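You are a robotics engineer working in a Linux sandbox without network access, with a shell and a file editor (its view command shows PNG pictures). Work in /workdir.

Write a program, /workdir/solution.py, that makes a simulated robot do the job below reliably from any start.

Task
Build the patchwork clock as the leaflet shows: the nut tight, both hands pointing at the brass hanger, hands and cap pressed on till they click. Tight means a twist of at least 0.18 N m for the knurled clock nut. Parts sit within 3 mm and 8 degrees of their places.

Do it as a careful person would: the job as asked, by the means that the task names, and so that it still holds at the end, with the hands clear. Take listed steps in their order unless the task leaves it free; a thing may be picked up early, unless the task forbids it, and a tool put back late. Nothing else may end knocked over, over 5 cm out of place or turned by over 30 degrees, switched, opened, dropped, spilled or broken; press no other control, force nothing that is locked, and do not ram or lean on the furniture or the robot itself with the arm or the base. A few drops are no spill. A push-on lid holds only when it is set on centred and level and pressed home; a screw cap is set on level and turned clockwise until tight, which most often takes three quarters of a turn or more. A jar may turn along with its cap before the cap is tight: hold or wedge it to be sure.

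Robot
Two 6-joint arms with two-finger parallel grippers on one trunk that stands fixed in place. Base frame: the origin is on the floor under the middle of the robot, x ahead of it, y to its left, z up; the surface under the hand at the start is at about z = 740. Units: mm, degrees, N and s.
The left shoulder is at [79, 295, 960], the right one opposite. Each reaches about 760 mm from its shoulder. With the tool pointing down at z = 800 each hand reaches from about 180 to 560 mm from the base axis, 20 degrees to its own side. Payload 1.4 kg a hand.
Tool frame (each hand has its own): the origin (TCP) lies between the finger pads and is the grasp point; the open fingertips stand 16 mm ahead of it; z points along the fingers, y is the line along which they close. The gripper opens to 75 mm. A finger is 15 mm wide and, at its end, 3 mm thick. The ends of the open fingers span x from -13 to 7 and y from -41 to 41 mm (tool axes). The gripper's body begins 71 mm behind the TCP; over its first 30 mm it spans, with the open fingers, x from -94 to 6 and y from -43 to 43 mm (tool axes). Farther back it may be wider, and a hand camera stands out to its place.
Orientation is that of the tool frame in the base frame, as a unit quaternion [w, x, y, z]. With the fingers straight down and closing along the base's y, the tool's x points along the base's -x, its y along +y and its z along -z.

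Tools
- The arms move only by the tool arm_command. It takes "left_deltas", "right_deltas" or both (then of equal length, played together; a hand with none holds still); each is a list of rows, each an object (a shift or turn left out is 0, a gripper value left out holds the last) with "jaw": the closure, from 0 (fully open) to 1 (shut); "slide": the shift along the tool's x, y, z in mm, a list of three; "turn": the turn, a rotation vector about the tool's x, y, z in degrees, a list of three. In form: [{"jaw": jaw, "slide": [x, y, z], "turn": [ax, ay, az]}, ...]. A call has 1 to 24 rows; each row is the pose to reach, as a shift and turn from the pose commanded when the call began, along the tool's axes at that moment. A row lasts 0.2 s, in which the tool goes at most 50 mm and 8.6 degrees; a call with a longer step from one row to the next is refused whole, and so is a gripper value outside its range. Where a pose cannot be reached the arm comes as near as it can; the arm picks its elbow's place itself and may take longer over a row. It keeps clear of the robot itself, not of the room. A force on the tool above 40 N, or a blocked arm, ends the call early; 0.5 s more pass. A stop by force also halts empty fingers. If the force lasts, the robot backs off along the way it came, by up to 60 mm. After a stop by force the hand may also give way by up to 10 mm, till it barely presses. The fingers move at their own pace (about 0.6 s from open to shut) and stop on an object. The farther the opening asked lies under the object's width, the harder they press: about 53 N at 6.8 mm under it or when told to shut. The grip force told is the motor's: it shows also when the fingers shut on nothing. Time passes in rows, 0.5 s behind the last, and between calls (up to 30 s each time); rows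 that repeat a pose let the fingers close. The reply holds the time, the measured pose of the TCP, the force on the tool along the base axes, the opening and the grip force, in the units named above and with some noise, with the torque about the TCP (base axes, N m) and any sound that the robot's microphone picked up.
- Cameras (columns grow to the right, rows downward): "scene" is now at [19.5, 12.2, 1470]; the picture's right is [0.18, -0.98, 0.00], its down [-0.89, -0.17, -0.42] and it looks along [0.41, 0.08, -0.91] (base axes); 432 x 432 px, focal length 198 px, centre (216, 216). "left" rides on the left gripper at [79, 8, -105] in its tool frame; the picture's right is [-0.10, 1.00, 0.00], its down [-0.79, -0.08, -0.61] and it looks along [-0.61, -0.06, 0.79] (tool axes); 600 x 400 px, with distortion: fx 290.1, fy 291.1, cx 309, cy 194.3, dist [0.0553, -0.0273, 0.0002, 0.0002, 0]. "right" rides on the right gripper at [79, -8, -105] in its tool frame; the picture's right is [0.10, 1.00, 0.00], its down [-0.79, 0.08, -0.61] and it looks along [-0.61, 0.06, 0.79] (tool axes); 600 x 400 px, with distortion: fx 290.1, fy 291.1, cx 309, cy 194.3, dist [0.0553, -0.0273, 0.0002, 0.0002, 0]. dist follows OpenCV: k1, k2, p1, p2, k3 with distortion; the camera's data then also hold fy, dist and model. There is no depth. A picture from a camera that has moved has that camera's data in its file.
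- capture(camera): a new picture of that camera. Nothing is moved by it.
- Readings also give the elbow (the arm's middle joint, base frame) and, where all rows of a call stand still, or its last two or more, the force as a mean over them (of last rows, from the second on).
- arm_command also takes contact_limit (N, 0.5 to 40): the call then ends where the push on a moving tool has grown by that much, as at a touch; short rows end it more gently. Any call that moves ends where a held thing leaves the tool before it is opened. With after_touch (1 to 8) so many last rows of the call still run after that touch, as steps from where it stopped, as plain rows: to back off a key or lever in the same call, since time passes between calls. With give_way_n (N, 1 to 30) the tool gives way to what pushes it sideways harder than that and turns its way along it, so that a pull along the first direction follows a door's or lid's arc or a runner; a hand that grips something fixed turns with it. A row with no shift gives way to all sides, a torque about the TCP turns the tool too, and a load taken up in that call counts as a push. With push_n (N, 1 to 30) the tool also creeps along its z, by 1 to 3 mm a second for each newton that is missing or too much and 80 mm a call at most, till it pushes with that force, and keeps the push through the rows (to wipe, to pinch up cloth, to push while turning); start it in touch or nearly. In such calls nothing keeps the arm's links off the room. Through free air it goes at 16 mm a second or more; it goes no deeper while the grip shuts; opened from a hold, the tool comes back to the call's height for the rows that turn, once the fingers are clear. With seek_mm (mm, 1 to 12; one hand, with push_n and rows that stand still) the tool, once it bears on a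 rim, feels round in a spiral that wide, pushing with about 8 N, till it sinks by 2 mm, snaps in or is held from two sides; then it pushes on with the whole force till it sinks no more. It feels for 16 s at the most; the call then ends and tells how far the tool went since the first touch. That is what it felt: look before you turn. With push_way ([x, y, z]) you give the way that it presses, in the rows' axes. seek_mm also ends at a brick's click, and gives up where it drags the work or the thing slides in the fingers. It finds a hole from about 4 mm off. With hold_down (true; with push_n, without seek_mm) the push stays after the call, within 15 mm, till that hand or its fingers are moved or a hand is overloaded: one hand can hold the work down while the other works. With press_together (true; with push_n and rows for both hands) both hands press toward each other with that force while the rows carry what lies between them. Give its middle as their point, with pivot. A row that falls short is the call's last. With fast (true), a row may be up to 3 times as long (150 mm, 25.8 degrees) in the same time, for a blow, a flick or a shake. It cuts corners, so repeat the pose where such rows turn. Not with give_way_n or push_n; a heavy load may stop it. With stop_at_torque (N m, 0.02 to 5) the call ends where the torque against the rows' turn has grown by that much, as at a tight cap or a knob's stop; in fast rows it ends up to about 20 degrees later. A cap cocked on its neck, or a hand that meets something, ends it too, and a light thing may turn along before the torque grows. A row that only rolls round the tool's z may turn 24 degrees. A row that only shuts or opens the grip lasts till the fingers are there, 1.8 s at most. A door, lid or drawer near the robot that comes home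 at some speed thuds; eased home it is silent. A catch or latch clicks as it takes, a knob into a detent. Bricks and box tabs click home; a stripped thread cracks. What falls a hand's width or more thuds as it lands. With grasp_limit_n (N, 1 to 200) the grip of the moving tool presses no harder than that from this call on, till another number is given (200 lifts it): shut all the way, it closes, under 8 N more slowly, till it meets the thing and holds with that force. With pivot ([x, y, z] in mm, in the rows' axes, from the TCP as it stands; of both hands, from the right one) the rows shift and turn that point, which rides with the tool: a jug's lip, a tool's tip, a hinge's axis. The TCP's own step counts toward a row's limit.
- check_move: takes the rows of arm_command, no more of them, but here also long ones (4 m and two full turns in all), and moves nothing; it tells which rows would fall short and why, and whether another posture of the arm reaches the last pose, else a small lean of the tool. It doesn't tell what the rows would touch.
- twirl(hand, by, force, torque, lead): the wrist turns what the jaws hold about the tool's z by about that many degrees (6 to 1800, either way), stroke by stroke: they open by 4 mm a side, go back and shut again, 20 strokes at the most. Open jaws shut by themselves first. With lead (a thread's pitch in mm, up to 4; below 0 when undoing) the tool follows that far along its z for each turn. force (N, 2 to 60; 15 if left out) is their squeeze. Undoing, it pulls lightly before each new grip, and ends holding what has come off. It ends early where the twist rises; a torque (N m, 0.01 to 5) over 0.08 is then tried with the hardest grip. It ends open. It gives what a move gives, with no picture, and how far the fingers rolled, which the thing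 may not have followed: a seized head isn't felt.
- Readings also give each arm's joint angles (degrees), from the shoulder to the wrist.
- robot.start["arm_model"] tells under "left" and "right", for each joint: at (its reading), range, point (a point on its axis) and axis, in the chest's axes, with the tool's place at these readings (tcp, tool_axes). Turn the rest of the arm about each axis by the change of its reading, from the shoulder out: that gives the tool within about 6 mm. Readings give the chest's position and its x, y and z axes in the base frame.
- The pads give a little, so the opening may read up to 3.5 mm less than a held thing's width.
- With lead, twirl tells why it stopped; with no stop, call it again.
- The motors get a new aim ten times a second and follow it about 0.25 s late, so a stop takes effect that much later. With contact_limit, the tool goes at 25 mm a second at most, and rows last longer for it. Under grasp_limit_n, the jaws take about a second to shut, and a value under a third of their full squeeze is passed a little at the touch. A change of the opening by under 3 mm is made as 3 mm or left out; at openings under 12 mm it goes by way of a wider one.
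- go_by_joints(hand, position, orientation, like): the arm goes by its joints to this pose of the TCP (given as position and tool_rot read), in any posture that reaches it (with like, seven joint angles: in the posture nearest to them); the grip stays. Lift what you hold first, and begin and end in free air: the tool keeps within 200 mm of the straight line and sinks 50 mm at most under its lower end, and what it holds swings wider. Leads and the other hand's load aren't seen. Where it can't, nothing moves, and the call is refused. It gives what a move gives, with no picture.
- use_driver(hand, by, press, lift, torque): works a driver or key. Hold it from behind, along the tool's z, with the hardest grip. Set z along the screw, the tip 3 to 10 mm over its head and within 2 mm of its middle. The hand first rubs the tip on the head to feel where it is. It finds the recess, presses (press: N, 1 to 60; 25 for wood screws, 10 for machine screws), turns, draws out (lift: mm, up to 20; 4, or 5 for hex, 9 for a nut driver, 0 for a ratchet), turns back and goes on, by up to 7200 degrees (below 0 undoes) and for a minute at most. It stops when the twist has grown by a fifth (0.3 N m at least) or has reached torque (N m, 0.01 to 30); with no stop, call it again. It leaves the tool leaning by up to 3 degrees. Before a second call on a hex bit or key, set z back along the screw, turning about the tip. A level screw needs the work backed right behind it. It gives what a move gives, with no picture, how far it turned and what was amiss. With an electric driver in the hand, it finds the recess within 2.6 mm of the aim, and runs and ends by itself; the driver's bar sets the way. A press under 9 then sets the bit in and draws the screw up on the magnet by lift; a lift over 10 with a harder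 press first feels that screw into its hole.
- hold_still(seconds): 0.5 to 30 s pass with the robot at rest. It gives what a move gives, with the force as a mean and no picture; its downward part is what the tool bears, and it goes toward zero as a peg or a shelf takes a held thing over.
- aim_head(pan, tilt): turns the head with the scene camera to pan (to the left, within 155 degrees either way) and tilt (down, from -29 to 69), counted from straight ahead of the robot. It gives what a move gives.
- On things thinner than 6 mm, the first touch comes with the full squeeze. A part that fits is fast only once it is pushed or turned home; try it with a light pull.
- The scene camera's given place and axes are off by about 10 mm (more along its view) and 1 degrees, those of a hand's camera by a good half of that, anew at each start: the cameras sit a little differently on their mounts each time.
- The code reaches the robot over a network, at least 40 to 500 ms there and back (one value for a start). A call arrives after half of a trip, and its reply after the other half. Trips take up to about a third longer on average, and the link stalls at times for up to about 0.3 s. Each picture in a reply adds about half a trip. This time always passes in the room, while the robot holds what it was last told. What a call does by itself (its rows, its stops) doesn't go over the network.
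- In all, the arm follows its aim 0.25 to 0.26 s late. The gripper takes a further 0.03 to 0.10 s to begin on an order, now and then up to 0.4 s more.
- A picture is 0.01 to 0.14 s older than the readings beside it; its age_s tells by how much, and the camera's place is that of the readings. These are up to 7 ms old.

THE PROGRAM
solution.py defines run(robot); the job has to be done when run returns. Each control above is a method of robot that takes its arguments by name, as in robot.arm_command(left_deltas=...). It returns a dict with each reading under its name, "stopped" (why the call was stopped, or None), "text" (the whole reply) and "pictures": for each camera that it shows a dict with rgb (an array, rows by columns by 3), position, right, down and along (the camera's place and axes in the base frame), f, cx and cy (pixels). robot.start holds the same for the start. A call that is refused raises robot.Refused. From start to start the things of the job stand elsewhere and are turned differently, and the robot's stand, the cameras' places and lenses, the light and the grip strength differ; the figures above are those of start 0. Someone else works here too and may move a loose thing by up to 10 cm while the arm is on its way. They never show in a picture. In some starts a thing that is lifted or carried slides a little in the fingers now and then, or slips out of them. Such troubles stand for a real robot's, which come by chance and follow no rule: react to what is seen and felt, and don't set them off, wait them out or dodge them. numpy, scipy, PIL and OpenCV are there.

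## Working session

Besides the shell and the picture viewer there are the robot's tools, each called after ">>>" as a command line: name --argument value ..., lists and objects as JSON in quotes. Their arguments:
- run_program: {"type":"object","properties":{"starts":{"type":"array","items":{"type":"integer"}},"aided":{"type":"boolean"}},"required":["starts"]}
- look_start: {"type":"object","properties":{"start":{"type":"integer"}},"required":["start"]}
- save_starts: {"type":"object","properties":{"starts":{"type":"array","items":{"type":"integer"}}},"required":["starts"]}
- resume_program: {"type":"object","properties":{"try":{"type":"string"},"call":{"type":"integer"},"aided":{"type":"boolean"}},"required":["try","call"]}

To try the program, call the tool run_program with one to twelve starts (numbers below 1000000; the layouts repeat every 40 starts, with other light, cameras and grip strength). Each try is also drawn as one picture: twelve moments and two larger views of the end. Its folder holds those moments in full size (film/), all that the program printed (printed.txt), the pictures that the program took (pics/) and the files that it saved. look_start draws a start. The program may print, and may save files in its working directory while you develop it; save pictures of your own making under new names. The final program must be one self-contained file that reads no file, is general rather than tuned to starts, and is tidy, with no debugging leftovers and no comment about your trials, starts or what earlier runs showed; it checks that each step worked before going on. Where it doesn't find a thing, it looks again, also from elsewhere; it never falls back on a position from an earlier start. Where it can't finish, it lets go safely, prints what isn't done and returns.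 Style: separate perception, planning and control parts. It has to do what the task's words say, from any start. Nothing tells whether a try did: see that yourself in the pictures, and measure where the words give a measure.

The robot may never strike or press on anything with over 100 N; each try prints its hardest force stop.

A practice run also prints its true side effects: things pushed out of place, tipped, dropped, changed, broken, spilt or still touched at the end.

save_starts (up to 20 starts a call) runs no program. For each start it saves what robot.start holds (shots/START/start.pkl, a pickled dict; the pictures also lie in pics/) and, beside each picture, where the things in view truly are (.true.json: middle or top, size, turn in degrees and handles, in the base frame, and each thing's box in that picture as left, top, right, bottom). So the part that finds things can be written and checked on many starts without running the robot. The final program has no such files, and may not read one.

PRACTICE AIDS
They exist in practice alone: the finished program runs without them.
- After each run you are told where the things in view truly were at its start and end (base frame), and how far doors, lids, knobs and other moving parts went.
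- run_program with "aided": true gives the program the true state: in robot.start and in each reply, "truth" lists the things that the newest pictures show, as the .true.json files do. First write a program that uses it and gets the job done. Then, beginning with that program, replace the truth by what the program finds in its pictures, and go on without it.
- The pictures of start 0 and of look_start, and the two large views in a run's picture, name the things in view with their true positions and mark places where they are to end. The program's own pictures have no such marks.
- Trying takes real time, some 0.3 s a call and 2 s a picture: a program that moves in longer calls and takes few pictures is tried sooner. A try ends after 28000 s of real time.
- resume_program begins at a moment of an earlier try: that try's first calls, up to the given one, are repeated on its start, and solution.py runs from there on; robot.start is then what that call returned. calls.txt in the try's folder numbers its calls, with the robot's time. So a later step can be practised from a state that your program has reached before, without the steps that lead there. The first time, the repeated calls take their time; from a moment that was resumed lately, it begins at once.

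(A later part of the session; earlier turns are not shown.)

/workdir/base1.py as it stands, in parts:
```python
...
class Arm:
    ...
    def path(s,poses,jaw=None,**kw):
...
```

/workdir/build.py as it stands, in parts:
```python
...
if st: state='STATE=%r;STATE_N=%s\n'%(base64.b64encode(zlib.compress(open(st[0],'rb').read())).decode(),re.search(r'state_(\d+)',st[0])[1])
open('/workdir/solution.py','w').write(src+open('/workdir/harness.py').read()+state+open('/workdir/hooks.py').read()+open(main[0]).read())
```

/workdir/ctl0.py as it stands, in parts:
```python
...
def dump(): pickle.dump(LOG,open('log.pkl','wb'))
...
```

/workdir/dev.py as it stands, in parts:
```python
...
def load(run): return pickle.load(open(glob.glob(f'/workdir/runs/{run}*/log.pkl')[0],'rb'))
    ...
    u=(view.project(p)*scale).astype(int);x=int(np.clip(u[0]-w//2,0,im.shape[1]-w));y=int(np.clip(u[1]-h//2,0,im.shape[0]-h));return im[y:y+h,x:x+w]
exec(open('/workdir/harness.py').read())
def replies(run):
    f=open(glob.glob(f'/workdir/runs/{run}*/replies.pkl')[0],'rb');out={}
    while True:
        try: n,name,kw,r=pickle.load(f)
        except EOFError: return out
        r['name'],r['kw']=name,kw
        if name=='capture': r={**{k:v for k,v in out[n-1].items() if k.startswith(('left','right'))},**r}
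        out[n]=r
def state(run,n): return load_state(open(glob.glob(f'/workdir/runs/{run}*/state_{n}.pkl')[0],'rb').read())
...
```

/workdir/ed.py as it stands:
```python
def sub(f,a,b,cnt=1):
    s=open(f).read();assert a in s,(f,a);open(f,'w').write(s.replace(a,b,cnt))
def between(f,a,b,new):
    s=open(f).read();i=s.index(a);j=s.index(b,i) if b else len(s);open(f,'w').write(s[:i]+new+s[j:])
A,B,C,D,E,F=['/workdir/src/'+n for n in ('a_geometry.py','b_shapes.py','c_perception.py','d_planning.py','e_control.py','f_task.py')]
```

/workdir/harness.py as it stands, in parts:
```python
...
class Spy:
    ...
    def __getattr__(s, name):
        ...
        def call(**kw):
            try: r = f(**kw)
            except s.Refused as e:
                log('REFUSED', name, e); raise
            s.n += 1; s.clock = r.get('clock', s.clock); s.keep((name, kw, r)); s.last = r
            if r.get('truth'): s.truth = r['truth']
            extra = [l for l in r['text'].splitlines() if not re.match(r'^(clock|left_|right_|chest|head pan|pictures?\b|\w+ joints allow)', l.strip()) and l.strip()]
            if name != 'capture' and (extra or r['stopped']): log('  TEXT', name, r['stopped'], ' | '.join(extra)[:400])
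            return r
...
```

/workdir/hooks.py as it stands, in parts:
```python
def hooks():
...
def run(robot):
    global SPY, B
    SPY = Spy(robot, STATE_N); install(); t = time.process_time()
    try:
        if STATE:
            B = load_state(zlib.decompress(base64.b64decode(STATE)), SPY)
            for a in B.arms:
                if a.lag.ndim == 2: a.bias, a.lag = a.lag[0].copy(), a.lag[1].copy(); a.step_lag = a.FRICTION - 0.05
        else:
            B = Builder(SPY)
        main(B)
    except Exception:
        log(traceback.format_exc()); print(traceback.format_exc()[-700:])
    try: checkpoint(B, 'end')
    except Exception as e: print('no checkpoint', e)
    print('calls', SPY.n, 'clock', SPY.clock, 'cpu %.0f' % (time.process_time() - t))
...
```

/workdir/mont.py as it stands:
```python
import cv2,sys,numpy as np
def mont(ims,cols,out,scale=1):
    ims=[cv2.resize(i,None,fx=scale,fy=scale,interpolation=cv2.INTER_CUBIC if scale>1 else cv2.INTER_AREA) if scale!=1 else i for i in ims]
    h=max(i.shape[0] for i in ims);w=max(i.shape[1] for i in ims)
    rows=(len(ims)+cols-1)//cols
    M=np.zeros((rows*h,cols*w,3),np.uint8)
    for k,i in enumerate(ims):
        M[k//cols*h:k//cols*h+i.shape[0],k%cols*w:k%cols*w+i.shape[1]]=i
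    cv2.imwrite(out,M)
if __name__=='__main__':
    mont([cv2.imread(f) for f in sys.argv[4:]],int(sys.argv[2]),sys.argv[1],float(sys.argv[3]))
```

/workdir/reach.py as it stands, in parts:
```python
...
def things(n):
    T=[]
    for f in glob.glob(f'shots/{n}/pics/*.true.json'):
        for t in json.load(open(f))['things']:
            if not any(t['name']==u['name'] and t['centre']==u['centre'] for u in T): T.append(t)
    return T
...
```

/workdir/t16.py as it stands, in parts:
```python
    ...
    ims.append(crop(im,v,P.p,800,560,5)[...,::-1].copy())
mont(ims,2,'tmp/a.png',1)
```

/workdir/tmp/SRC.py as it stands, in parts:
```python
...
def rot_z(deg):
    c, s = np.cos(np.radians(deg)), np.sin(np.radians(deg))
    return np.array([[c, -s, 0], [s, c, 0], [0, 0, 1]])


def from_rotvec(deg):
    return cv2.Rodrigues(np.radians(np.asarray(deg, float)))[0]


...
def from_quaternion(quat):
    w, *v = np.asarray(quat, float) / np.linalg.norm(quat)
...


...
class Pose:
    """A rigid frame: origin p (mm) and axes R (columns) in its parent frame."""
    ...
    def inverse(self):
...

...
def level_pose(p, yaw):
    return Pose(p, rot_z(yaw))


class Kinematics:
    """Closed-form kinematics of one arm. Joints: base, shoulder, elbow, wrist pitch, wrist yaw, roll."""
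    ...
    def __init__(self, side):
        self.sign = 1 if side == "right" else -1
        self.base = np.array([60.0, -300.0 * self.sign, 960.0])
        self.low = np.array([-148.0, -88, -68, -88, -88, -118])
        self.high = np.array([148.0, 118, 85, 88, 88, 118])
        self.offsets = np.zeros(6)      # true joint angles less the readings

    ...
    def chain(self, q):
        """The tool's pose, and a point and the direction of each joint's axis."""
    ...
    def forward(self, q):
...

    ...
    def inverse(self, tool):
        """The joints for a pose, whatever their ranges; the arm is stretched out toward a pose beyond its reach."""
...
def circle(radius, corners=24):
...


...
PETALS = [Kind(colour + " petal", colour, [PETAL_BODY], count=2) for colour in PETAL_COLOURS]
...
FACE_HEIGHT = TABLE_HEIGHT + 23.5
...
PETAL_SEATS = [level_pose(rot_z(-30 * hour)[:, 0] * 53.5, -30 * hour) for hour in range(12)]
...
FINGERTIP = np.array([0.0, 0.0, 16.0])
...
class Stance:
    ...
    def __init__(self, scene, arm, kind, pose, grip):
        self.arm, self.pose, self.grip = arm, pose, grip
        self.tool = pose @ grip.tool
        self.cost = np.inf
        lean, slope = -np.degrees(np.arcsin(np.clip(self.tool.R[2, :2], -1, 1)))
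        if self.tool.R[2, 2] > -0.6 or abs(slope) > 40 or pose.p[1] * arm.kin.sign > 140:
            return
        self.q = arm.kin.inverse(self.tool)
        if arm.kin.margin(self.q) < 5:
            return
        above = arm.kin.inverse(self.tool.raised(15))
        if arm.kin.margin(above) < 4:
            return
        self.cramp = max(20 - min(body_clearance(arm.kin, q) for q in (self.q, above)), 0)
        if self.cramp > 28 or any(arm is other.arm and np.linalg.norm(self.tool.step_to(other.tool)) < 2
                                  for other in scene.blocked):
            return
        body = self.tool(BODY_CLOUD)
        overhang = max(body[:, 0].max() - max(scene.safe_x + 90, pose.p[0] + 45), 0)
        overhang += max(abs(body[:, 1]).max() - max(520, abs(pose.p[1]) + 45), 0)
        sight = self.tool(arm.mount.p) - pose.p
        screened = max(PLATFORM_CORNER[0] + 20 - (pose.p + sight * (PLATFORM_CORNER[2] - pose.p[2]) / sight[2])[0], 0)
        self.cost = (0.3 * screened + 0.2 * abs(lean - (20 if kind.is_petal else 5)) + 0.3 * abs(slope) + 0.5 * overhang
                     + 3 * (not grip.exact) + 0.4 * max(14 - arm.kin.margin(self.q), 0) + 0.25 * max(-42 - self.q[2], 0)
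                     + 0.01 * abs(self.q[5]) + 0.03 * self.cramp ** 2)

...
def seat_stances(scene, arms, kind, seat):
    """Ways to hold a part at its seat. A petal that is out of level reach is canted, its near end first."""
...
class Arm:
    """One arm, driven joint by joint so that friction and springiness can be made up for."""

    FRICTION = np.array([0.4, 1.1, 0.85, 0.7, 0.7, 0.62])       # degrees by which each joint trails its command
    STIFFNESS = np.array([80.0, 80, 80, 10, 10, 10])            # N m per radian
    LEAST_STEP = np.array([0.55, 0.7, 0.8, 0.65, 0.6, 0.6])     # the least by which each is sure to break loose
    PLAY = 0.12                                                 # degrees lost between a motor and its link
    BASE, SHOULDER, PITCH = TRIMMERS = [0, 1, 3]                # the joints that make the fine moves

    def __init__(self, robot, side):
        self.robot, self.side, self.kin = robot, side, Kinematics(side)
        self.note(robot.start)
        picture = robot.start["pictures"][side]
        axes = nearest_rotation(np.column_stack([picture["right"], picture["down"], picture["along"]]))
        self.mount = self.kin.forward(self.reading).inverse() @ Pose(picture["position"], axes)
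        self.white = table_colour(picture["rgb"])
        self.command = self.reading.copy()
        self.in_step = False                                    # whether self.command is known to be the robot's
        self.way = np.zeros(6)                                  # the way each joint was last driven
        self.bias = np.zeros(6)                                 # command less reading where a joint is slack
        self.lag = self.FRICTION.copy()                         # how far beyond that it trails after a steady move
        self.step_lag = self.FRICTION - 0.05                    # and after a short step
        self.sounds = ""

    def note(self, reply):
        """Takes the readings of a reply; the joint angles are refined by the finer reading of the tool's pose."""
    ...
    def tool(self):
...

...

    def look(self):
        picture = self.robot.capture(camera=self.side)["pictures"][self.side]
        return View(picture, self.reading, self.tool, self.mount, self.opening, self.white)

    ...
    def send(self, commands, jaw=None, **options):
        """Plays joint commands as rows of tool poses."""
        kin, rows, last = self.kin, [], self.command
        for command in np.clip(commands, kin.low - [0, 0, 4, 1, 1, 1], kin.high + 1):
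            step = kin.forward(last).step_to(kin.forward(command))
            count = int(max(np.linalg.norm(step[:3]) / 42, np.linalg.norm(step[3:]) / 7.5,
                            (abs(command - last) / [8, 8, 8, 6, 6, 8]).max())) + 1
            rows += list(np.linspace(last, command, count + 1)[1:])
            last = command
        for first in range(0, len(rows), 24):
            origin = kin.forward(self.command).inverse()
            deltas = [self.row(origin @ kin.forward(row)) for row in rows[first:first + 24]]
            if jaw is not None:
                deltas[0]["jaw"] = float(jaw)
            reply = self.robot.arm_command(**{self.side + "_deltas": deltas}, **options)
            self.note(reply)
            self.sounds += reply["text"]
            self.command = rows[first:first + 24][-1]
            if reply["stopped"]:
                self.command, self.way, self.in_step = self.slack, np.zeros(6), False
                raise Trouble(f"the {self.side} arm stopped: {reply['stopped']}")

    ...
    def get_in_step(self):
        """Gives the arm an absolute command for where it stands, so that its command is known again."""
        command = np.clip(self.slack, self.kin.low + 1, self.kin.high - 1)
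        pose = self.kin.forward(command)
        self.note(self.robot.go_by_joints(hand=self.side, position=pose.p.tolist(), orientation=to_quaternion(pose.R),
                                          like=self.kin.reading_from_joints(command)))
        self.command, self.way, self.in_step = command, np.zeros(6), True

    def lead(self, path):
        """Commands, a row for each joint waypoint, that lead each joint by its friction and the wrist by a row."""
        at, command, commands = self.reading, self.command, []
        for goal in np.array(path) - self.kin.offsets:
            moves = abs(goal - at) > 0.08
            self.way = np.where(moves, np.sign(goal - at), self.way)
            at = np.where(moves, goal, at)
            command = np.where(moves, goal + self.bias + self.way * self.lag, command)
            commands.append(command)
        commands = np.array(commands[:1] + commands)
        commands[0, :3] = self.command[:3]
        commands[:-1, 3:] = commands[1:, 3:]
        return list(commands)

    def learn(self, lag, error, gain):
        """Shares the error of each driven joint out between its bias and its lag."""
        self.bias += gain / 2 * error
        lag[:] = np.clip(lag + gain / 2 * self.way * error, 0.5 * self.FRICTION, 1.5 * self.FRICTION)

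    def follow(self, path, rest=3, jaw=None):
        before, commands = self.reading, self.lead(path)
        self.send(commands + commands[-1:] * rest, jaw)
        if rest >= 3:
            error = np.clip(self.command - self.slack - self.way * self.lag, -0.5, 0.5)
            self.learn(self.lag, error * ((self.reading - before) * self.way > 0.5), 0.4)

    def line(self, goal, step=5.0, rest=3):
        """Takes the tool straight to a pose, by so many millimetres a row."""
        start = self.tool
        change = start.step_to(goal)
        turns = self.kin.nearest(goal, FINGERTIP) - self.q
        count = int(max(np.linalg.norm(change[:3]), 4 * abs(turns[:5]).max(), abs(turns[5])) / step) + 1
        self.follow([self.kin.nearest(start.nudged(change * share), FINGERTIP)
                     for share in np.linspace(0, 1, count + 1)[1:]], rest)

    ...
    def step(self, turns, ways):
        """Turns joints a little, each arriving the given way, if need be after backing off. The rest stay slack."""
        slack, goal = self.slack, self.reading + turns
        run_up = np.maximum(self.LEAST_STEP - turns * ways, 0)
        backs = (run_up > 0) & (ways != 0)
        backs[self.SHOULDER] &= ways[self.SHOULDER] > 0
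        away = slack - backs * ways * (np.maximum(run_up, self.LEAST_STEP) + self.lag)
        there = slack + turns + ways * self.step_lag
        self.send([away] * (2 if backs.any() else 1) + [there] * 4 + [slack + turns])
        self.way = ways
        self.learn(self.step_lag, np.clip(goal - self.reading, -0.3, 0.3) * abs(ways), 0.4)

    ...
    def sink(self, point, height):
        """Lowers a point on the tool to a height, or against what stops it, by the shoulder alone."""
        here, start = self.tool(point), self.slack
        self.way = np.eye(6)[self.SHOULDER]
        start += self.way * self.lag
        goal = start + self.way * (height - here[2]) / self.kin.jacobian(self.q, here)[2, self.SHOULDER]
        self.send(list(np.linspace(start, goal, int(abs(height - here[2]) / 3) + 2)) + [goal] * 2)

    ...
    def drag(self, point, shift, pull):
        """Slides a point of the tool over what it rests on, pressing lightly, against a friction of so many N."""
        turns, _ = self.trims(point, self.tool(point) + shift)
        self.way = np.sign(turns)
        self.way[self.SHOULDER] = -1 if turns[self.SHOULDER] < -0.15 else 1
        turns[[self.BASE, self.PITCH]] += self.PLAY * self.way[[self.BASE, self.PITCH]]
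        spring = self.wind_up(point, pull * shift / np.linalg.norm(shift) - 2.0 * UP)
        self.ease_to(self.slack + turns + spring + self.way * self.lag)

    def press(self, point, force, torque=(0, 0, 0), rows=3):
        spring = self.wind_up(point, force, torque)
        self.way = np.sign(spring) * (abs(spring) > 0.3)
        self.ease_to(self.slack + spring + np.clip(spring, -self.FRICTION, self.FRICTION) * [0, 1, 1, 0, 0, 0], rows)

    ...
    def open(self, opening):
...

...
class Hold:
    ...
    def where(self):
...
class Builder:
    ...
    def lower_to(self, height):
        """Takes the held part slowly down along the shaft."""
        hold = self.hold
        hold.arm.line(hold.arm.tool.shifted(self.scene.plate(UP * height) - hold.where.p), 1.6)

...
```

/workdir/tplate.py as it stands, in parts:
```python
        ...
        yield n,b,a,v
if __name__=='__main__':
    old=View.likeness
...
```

```bash
cd /workdir; cat > tplmove.py <<'EOF'
from dev import *
R=replies(sys.argv[1]); last=None; name=sys.argv[2] if len(sys.argv)>2 else 'plate'
for n,r in R.items():
    for t in r.get('truth',[]) or []:
        if name in t['name']:
            c=(tuple(int(x) for x in t['centre']),t['yaw'])
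            if last is None or np.abs(np.array(c[0])-last[0]).max()>1 or abs(c[1]-last[1])>1: print(n,c,end='; '); last=c
print()
EOF
python tplmove.py 032_start0; ./lg 032_start0 "plate|offsets" 0 170 | grep -v "fit plate" | head -20;  ./lg 032_start0 "." 138 154 | grep -v "fit "
```

```text
0 ((495, 125, 777), -90.0); 39 ((541, 184, 777), -87.0); 155 ((527, 187, 777), -84.0); 186 ((525, 188, 777), -84.0); 234 ((523, 188, 777), -83.0); 314 ((522, 190, 777), -84.0); 
[68 152s] offsets [[-0.61, 0.03, -0.87, -2.23, -0.65, -2.59], [-2.11, 0.07, 0.51, 0.71, 1.47, 0.46]] plate [535.98 170.13 763.5 ] 1.5511609866107736
[87 208s] plate [ 3.69 1.15 0.56 -0.01 0.42 0.33]
[90 213s] plate [ 0.26 0.03 -0.06 0.08 0.02 0.03]
[92 215s] plate [ 0.98 1.08 0.17 0.11 -0.18 0.04]
[94 217s] plate [-3.86 -3.33 -0.52 -0.17 0.41 -0.54]
[100 226s] plate [ 1.28 0.54 1.31 -0.03 -0.2 0.25]
[142 319s] plate [ 5.69 2.18 1.26 -0.02 -0.44 0.11]
[145 324s] plate [ 0.5 -0.15 -0.15 0.03 0.1 -0.07]
[147 326s] plate [-0.88 -2.07 0.4 -0.03 0.23 -0.15]
[154 337s] plate [-5.47 2.52 -3.43 0.35 0.67 0.21]
[168 364s] plate [-13.06 0.47 3.1 -0.23 -0.49 2.68]
 arm.twist(middle, -5, push; arm.look(; log(EXP, push, tr(plate, d clock nut
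[139 310s] FIT_PETAL
[139 310s] CHECKPOINT 139 fit_petal
[141 319s] travel miss left [ 4.89 2.78 8.39 -0.1 -1.31 0.22]
[142 319s] hold [0. 0.96 0.05] rv[ 0.96 -0.24 0.92] ag 0.95 w 58.1
[142 319s] plate [ 5.69 2.18 1.26 -0.02 -0.44 0.11]
[142 319s] on seat [-0.32 -0.16 29.8 ] rv[-0.15 -1.04 0.44] TRUE [-0.4 1. 30. ] 2 tilt 2
[143 322s] line miss [ 3.18 0.3 10.29 -0.11 -1.06 0.3 ] F [ 0.46 -0.29 2.41]
[143 322s] ENTER
[144 324s] sink left 7.00 [ 0.94 -0.4 8.39] rv[ 0.01 -0.11 0.2 ]
[145 324s] hold [-0.09 0.89 -0.06] rv[ 0.94 -0.54 1.77] ag 0.92 w 58.1
[145 324s] plate [ 0.5 -0.15 -0.15 0.03 0.1 -0.07]
[145 324s] on seat [ 0.51 -0.09 8.74] rv[-0. 0.1 -0.58] TRUE [0.6 1. 9. ] 1 tilt 2
[145 324s] STROKE from [ 0.51 -0.13 3.33] to [-1.62 -1.18] handy [0.26 0.97]
[146 326s] drag pull 1.2 moved [-0.23 0.91 -1.29 1.12 -0.07 -0.11]
[147 326s] hold [-0.12 0.85 -0.14] rv[ 0.88 -0.53 1.98] ag 0.95 w 58.1
[147 326s] plate [-0.88 -2.07 0.4 -0.03 0.23 -0.15]
[147 326s] on seat [-1.72 0.12 6.06] rv[ 0.12 0.65 -0.79] TRUE [-1.4 1.1 6. ] 1 tilt 2
[147 326s] STROKE from [-1.72 0.07 0.62] to [1.98 0.28] handy [0.26 0.97]
[148 328s] drag pull 1.2 moved [ 0.33 2.17 -3.52 0.99 0.18 -0.04]
[148 328s] ENTERED [53.5 0. 5.4]
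[149 330s] sink left 8.54 [3.67 1.65 5.56] rv[-0.02 -0.1 -0.5 ]
[149 330s] RELEASE
[154 337s] plate [-5.47 2.52 -3.43 0.35 0.67 0.21]
[154 337s] SEATED True
[154 337s] CHECKPOINT 154 plan medallion
[154 337s] PLAN (medallion, left, lean, 5, exact, True, cramp 0, from, [419.74, 288.95, 740. ], to, [538.18, 172.08, 775.5 ], seat, q, [-2., 40., 15., 31., 0., -2.], [-18
[154 337s] PICK
 File "solution.py", line 2238, in run
 main(B
 ~~~~^^^
 File "solution.py", line 2280, in main
 b.build(
 ~~~~~~~^^
 File "solution.py", line 2094, in build
 self.tighten(
 ~~~~~~~~~~~~^^
 File "solution.py", line 2171, in w
 try: r = f(*a, **k
 ~^^^^^^^^^
 File "solution.py", line 1985, in tighten
 self.experiment(arm, middle
 ~~~~~~~~~~~~~~~^^^^^^^^^^^^^
 File "solution.py", line 2250, in experiment
 arm.twist(middle, -5, push; arm.look(; log(EXP, push, tr(plate, d clock nut
 ~~~~~~~~~^^^^^^^^^^^^^^^^^^
 File "solution.py", line 2171, in w
 try: r = f(*a, **k
 ~^^^^^^^^^
 File "solution.py", line 1550, in twist
 self.send(commands + commands[-1:] * 2, **options
 ~~~~~~~~~^^^^^^^^^^^^^^^^^^^^^^^^^^^^^^^^^^^^^^^^^
 File "solution.py", line 1401, in send
 raise Trouble(f"the {self.side} arm stopped: {reply[stopped]}"
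<run_path>.Trouble: the left arm stopped: stopped in row 5 (left hand: the arm was blocked (hand on something outside; the commanded pose is now the measured one
```

```bash
cd /workdir; cat > ttrace.py <<'EOF'
"""ttrace.py run state from to : commands and readings"""
from dev import *
run,c,lo,hi=sys.argv[1],*map(int,sys.argv[2:5])
R=replies(run); b=state(run,c); cmds={a.side:a.kin.forward(a.command) for a in b.arms}
for n in range(c+1,hi+1):
    r=R[n]
    for a in b.arms:
        rows=r['kw'].get(a.side+'_deltas')
        if r['name']=='go_by_joints' and r['kw']['hand']==a.side: cmds[a.side]=Pose(r['kw']['position'],from_quaternion(r['kw']['orientation']))
        if not rows or r['name']!='arm_command': continue
        cmds[a.side]=cmds[a.side]@Pose(rows[-1]['slide'],from_rotvec(rows[-1]['turn'])); a.note(r)
        if n>=lo: print(n,len(rows),'q',a.reading,'lead',(a.kin.inverse(cmds[a.side])-a.reading).round(1),'tip',a.tool(FINGERTIP).round(1),'F',a.force.round(),'w',a.opening)
    if r['name']=='capture' and n>=lo: print(n,'   truth',[(t['centre'],t['yaw'],t['tilt']) for t in r.get('truth',[]) if any(k in t['name'] for k in sys.argv[5:] or ['plate'])])
EOF
python ttrace.py 032_start0 139 141 155
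```

```text
141 9 q [ -6.14  72.08 -60.2   73.31 -32.8   80.72] lead [ 0.  -0.1  1.3 -0.6 -0.6  0.3] tip [597.1 171.4 804.5] F [-6. -0.  0.] w 58.1
142    truth [([540.0, 184.0, 777.0], -87.0, 0)]
143 10 q [ -6.04  75.42 -64.29  74.19 -32.82  80.99] lead [-0.1  2.5 -1.6  0.6 -0.6  0.7] tip [601.1 171.9 792.9] F [ 0. -0.  2.] w 58.1
144 9 q [ -6.14  76.99 -65.3   74.6  -32.81  81.  ] lead [ 0.   1.5  0.7 -0.5  0.  -0.1] tip [598.5 171.2 783. ] F [-0. -0.  2.] w 58.1
145    truth [([540.0, 184.0, 777.0], -87.0, 0)]
146 5 q [ -6.37  77.9  -66.59  75.72 -32.88  80.89] lead [-0.7  1.2  1.6  1.5  0.  -0.4] tip [595.5 169.1 780.5] F [-1.  1.  3.] w 58.1
147    truth [([540.0, 184.0, 777.0], -87.0, 0)]
148 5 q [ -6.05  80.07 -70.11  76.71 -32.7   80.86] lead [ 0.2 -0.3  3.4 -4.   0.9  0.2] tip [599.3 172.4 776.5] F [-3. -0.  3.] w 58.1
149 5 q [ -6.12  80.27 -71.23  77.18 -32.91  80.84] lead [ 0.   1.6  0.8 -0.6  0.2 -0.1] tip [600.8 170.8 779.9] F [-6.  1.  4.] w 58.1
150 2 q [ -6.17  79.41 -72.69  77.5  -32.92  80.79] lead [-0.   1.1  1.2 -0.4  0.  -0.1] tip [607.4 169.6 794.9] F [-4.  1.  3.] w 58.1
151 2 q [ -6.11  79.5  -74.3   78.   -33.07  80.91] lead [-0.1  1.1  2.8 -0.9  0.2 -0.2] tip [611.  169.2 801.8] F [-3.  1.  5.] w 64.2
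152 2 q [ -6.11  80.41 -73.41  80.28 -33.09  80.87] lead [-0.1 -0.6  1.4 -2.4  0.  -0.1] tip [595.3 171.  788.2] F [-3.  0.  1.] w 64.2
153 14 q [ -6.14  71.9  -67.38  76.93 -32.88  79.58] lead [-0.  -2.3  3.  -1.4  0.5 -0.4] tip [608.4 169.7 839.6] F [ 7. -0. -1.] w 64.2
154    truth [([540.0, 184.0, 777.0], -87.0, 0)]
155 23 q [-1.05 35.09 13.56 39.98  0.8   1.07] lead [ 0.3 -1.9  0.6  0.   0.6 -0.7] tip [416.8 288.9 775.8] F [ 6. -1. -2.] w 70.1
```

```bash
cd /workdir; cat > tlag.py <<'EOF'
"""collect (side, q, lead, moved) at the end of free moves"""
from dev import *
def collect(run):
    R=replies(run); out=[]
    if 0 not in R: return out
    class Fake: pass
    arms={}
    for side in ('left','right'):
        a=Arm.__new__(Arm); a.side=side; a.kin=Kinematics(side); a.note(R[0]); arms[side]=a
    cmd={}
    for n in sorted(R):
        r=R[n]
        if r['name']=='go_by_joints': cmd[r['kw']['hand']]=Pose(r['kw']['position'],from_quaternion(r['kw']['orientation'])); arms[r['kw']['hand']].note(r)
        if r['name']!='arm_command': continue
        for side,a in arms.items():
            rows=r['kw'].get(side+'_deltas')
            if not rows or side not in cmd: continue
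            P=[cmd[side]@Pose(x['slide'],from_rotvec(x['turn'])) for x in rows]; cmd[side]=P[-1]
            before=a.reading; a.note(r)
            if r['stopped']: del cmd[side]; continue
            Q=np.array([a.kin.inverse(p) for p in P])
            if len(Q)<8 or abs(Q[-1]-Q[-4]).max()>1e-6: continue
            # last direction of each joint's command and how far it went that way
            run_=np.zeros(6)
            for j in range(6):
                d=np.diff(Q[:,j]); d=d[abs(d)>1e-6]
                if len(d):
                    k=len(d)-1
                    while k>0 and d[k-1]*d[-1]>0: k-=1
                    run_[j]=d[k:].sum()
            out.append((run,side,n,a.reading.copy(),Q[-1]-a.reading,run_,a.opening))
    return out
if __name__=='__main__':
    D=sum((collect(r) for r in sys.argv[1:]),[]); pickle.dump(D,open('tmp/lag.pkl','wb'))
    for run in sys.argv[1:]:
      for side in ('left','right'):
        d=[x for x in D if x[0]==run and x[1]==side]
        if len(d)<15: continue
        q=np.array([x[3] for x in d]); L=np.array([x[4] for x in d]); W=np.array([x[5] for x in d]); kin=Kinematics(side)
        G=[]
        for qq in q:
            t,p,ax=kin.chain(qq); m=[(p[2]*.5+p[1]*.5,1.0),(p[2]*.5+p[3]*.5,1.0),(p[4]*.5+t.p*.5,1.2)]
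            G.append([sum(w*np.cross(ax[j],c-p[j])[2] for k,(c,w) in enumerate(m) if k>=j-1 or k==2)/-1000*9.8 for j in range(6)])
        G=np.array(G)
        for j in range(6):
            ok=(abs(W[:,j])>4)&(q[:,2]>-52); s=np.sign(W[ok,j]); g=G[ok,j]; y=L[ok,j]
            if ok.sum()<8: continue
            def rob(A):
                w=np.ones(len(y))
                for _ in range(10): c=np.linalg.lstsq(A*w[:,None],y*w,rcond=None)[0]; e=y-A@c; w=1/np.sqrt(1+(e/.15)**2)
                return c,1.48*np.median(abs(e)),np.percentile(abs(e),90)
            c0,*e0=rob(np.c_[np.ones(len(y)),s]); c1,*e1=rob(np.c_[np.ones(len(y)),s,g,s*abs(g)])
            if j in (1,2,3): print(run,side,f'J{j+1} n={ok.sum()} g {g.min():.1f}..{g.max():.1f}',c0,np.array(e0),'|',c1,np.array(e1))
EOF
python tlag.py 032_start0 032_start1 028 024
```

```text
032_start0 left J2 n=36 g 0.9..9.8 [-0.06  1.22] [0.34 0.59] | [-0.21  0.41  0.01  0.11] [0.2  0.48]
032_start0 left J3 n=34 g 3.1..5.1 [0.12 0.66] [0.3  0.71] | [ 1.32 -0.97 -0.3   0.41] [0.24 0.45]
032_start0 left J4 n=37 g -0.6..0.9 [-0.14  0.34] [0.23 0.51] | [-0.15  0.3  -0.36  0.37] [0.22 0.49]
032_start0 right J2 n=17 g 3.3..9.8 [0.1  1.04] [0.23 0.74] | [ 0.03  0.44 -0.02  0.12] [0.11 0.32]
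032_start0 right J3 n=16 g 3.6..5.4 [-0.15  0.76] [0.78 1.03] | [ 0.2  -0.51 -0.13  0.33] [0.52 1.07]
032_start0 right J4 n=16 g -0.6..1.2 [-0.01  0.79] [0.36 0.87] | [-0.13  0.61  0.08  0.18] [0.42 0.74]
032_start1 left J2 n=14 g 1.2..9.5 [-0.1   0.96] [0.17 0.42] | [-0.19  0.25  0.    0.12] [0.08 0.2 ]
032_start1 left J3 n=12 g 3.6..4.9 [-0.14  0.87] [0.07 0.1 ] | [-0.22  0.68  0.02  0.05] [0.08 0.09]
032_start1 left J4 n=13 g -0.6..0.7 [-0.11  0.58] [0.2  0.24] | [-0.08  0.68 -0.19 -0.38] [0.14 0.24]
032_start1 right J2 n=62 g 1.1..9.1 [-0.02  1.07] [0.24 0.58] | [ 0.22  0.29 -0.05  0.13] [0.09 0.26]
032_start1 right J3 n=56 g 3.5..5.1 [-0.18  0.96] [0.18 0.32] | [-0.86  1.11  0.17 -0.04] [0.19 0.29]
032_start1 right J4 n=62 g -0.6..1.0 [-0.01  0.6 ] [0.14 0.34] | [-0.01  0.6  -0.01 -0.  ] [0.14 0.34]
```

```bash
cd /workdir; cat > tmp/e41.py <<'EOF'
import sys; sys.path.insert(0,'/workdir')
from ed import *
sub(A,"self.low = np.array([-148.0, -88, -68, -88, -88, -118])","self.low = np.array([-148.0, -88, -58, -88, -88, -118])    # the elbow is kept from straightening")
sub(D,"0.25 * max(-42 - self.q[2], 0)","0.5 * max(-36 - self.q[2], 0)")
sub(E,"kin.low - [0, 0, 4, 1, 1, 1]","kin.low - [0, 0, 6, 1, 1, 1]")
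sub(E,"    FRICTION = np.array([0.4, 1.1, 0.85, 0.7, 0.7, 0.62])       # degrees by which each joint trails its command\n",
"""    FRICTION = np.array([0.4, 0.33, 0.33, 0.65, 0.7, 0.62])     # degrees by which an unloaded joint trails its command
    LINK_MASSES = np.array([1.0, 1.0, 1.2])                     # kg: upper arm, forearm and hand
""")
sub(E,"""        self.lag = self.FRICTION.copy()                         # how far beyond that it trails after a steady move
        self.step_lag = self.FRICTION - 0.05                    # and after a short step
""","""        self.lag = np.zeros(6)                                  # how much more than its friction it trails in a move
        self.step_lag = np.full(6, -0.05)                       # and in a short step
""")
sub(E,'''    def look(self):''','''    def friction(self, q=None):
        """Degrees by which each joint trails its command; the shoulder and the elbow the more, the more they bear."""
        tool, points, axes = self.kin.chain(self.q if q is None else q)
        middles = (points[[1, 2, 4]] + [points[2], points[3], tool.p]) / 2
        moments = [self.LINK_MASSES[j - 1:] @ np.cross(axes[j], middles[j - 1:] - points[j])[:, 2] for j in (1, 2)]
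        return self.FRICTION + np.r_[0, 0.0012 * np.abs(moments), 0, 0, 0]

    def look(self):''')
between(E,'    def lead(self, path):','    def line(self','''    def lead(self, path):
        """Commands, a row for each joint waypoint, that lead each joint by its friction and the wrist by a row."""
        at, commands = self.reading, []
        first = command = np.clip(self.command, self.slack - self.friction(), self.slack + self.friction())
        for q in path:
            goal = q - self.kin.offsets
            moves = abs(goal - at) > 0.08
            self.way = np.where(moves, np.sign(goal - at), self.way)
            at = np.where(moves, goal, at)
            command = np.where(moves, goal + self.bias + self.way * (self.friction(q) + self.lag), command)
            commands.append(command)
        commands = np.array([first] + commands)
        commands[:-1, 3:] = commands[1:, 3:]
        return list(commands)

    def learn(self, lag, error, gain):
        """Shares the error of each driven joint out between its bias and its lag."""
        self.bias[:] = np.clip(self.bias + gain / 2 * error, -0.5, 0.5)
        lag[:] = np.clip(lag + gain / 2 * self.way * error, -0.35, 0.35)

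    def follow(self, path, rest=3, jaw=None, learning=True):
        before, commands = self.reading, self.lead(path)
        self.send(commands + commands[-1:] * rest, jaw)
        if rest >= 3 and learning:
            error = np.clip(self.command - self.slack - self.way * (self.friction() + self.lag), -0.4, 0.4)
            self.learn(self.lag, error * ((self.reading - before) * self.way > 0.5), 0.3)

''')
sub(E,'''    def line(self, goal, step=5.0, rest=3):
        """Takes the tool straight to a pose, by so many millimetres a row."""''','''    def line(self, goal, step=5.0, free=True):
        """Takes the tool straight to a pose, by so many millimetres a row; free: whether it is sure to touch nothing."""''')
sub(E,"for share in np.linspace(0, 1, count + 1)[1:]], rest)","for share in np.linspace(0, 1, count + 1)[1:]], learning=free)")
sub(E,"slack, goal = self.slack, self.reading + turns","slack, goal, friction = self.slack, self.reading + turns, self.friction()")
sub(E,"(np.maximum(run_up, self.LEAST_STEP) + self.lag)","(np.maximum(run_up, self.LEAST_STEP) + friction + self.lag)")
sub(E,"there = slack + turns + ways * self.step_lag","there = slack + turns + ways * (friction + self.step_lag)")
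sub(E,"start += self.way * self.lag","start += self.way * (self.friction() + self.lag)")
sub(E,"self.slack + turns + spring + self.way * self.lag)","self.slack + turns + spring + self.way * (self.friction() + self.lag))")
sub(E,"np.clip(spring, -self.FRICTION, self.FRICTION) * [0, 1, 1, 0, 0, 0]","np.clip(spring, -0.5, 0.5) * [0, 1, 1, 0, 0, 0]")
sub(F,"- hold.where.p), 1.6)","- hold.where.p), 1.6, free=False)")
EOF
python tmp/e41.py; grep -n "\.line(" src/*.py | grep -v "def " ; sed -i 's/            for a in B.arms:\n                if a.lag.ndim.*//' hooks.py; python - <<'EOF'
import sys; sys.path.insert(0,'/workdir')
from ed import *
sub('/workdir/hooks.py','''            for a in B.arms:
                if a.lag.ndim == 2: a.bias, a.lag = a.lag[0].copy(), a.lag[1].copy(); a.step_lag = a.FRICTION - 0.05
''','''            for a in B.arms:
                if a.lag.min() > .15: a.bias *= 0; a.lag = np.zeros(6); a.step_lag = np.full(6, -.05)
''')
sub('/workdir/harness.py',r"pictures?\b|",r"stops so far|pictures?\b|")
EOF
cat > tmp/t.py <<'EOF'
import sys; sys.path.insert(0,'/workdir')
from dev import *
b=state('032_start1',71); s=b.scene; s.loose=[]
for a in b.arms: a.kin=Kinematics(a.side)
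print('max / mean seat cost, then nut stroke')
for y in (-100,0,60,120,180,240):
    row=[]
    for x in (260,290,320,350,380,410,440,470,500,530,560):
        s.plate=level_pose([x,y,FACE_HEIGHT],5); c=[]
        for seat in PETAL_SEATS:
            st=seat_stances(s,b.arms,PETALS[0],seat); c.append(min(st[0].cost+st[0].pose.tilt,99) if st else 99)
        row.append('%2.0f/%2.0f'%(max(c),np.mean(c)))
    print('%4d'%y,' '.join(row))
EOF
python tmp/t.py
```

```text
src/f_task.py:285:        arm.line(tool.shifted(away * max(rise, kind.height + 4)), 7)
src/f_task.py:292:        arm.line(tool.shifted(6 * away), 3)
src/f_task.py:323:        arm.line(hold.tool_for(pose.raised(5 if blindly else 3)))
src/f_task.py:369:        arm.line(hold.tool_for(scene.plate @ mouth.shifted(aside).raised(2.5)), 4)
src/f_task.py:385:        arm.line(hold.tool_for(scene.plate @ Pose(UP * (SHAFT_HEIGHT + 3), turn)), 3)
src/f_task.py:398:        hold.arm.line(hold.arm.tool.shifted(self.scene.plate(UP * height) - hold.where.p), 1.6, free=False)
src/f_task.py:455:        arm.line((scene.plate @ start).raised(2), 4)
max / mean seat cost, then nut stroke
-100 36/ 9  6/ 2  2/ 0  1/ 0  1/ 0  1/ 0  1/ 0  2/ 1  6/ 1 22/ 4 99/18
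   0 36/ 9  6/ 2  2/ 0  0/ 0  0/ 0  0/ 0  1/ 0  3/ 0  9/ 1 21/ 3 99/12
  60 36/ 9  6/ 2  2/ 1  0/ 0  1/ 0  1/ 0  1/ 0  2/ 0  4/ 1 16/ 3 99/12
 120 36/ 9  6/ 2  2/ 1  1/ 0  1/ 0  1/ 0  1/ 0  2/ 1 11/ 1 18/ 3 99/11
 180 99/15  6/ 3  2/ 1  1/ 0  1/ 0  1/ 0  1/ 0  1/ 0  2/ 1 13/ 2 21/ 4
 240 99/16  7/ 3  2/ 1  1/ 0  1/ 0  1/ 0  1/ 0  1/ 0  1/ 0  9/ 1 19/ 4
```

```bash
cd /workdir; cat reach.py | head -30; cat > tmp/t.py <<'EOF'
import sys; sys.path.insert(0,'/workdir')
from dev import *
im=np.full((4*330,5*330,3),255,np.uint8)
for n in range(20):
    T={}
    for f in glob.glob(f'shots/{n}/pics/*.true.json'):
        d=json.load(open(f)); d=d if isinstance(d,list) else d.get('things',d)
        for t in d: T[tuple(t['centre'])]=t
    o=np.array([n%5*330+165,n//5*330+300])
    def px(p): return tuple(int(v) for v in o+np.array([-p[1],-p[0]])*.27)
    for t in T.values():
        c=np.array(t['centre'][:2]); 
        if 'plate' in t['name']:
            c=c-15*rot_z(t['yaw']+90)[:2,0]; cv2.circle(im,px(c),int(94*.27),(0,0,0),1); cv2.putText(im,f'{n}: {c[0]:.0f},{c[1]:.0f} y{t["yaw"]+90:.0f} n{len(T)}',(o[0]-120,o[1]-230),0,.6,(0,0,0))
        else: cv2.circle(im,px(c),int(max(t['size'][:2])/2*.27)+1,(0,0,255) if 'red' in t['name'] else (200,100,0),-1)
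    cv2.line(im,px([168,-420]),px([168,420]),(0,0,0))
cv2.imwrite('tmp/a.png',im[40:])
EOF
python tmp/t.py
```

```text
from dev import *
K={s:Kinematics(s) for s in ('left','right')}
def things(n):
    T=[]
    for f in glob.glob(f'shots/{n}/pics/*.true.json'):
        for t in json.load(open(f))['things']:
            if not any(t['name']==u['name'] and t['centre']==u['centre'] for u in T): T.append(t)
    return T
def plate(n):
    t=[t for t in things(n) if 'plate' in t['name']][0];y=t['yaw']+90
    return level_pose([*(np.array(t['centre'][:2])-15*rot_z(y)[:2,0]),762.6],y)
def ok(k,T):
    for h in (0,25):
        q=k.inverse(T.raised(h))
        if k.margin(q)<4 or q[2]<-58: return False
    return True
def best(P,tilts,xt=(0,)):
    out=None
    for x in xt:
      for s,k in K.items():
        for t in tilts:
            for a in (0,180):
                if ok(k,P@Pose([0,0,3.5],rot_z(90+a)@rot_y(t)@rot_x(x))@Pose([0,0,16],TOOL_DOWN)): return (s[0],t,x)
    return None
if __name__=='__main__':
  tl=[0,10,-10,20,-20,30,-30]
  for n in range(20):
    P=plate(n);r=[flat_distance(P.p,k.base) for k in K.values()]
    row=[]
    for d in (0,40):
```

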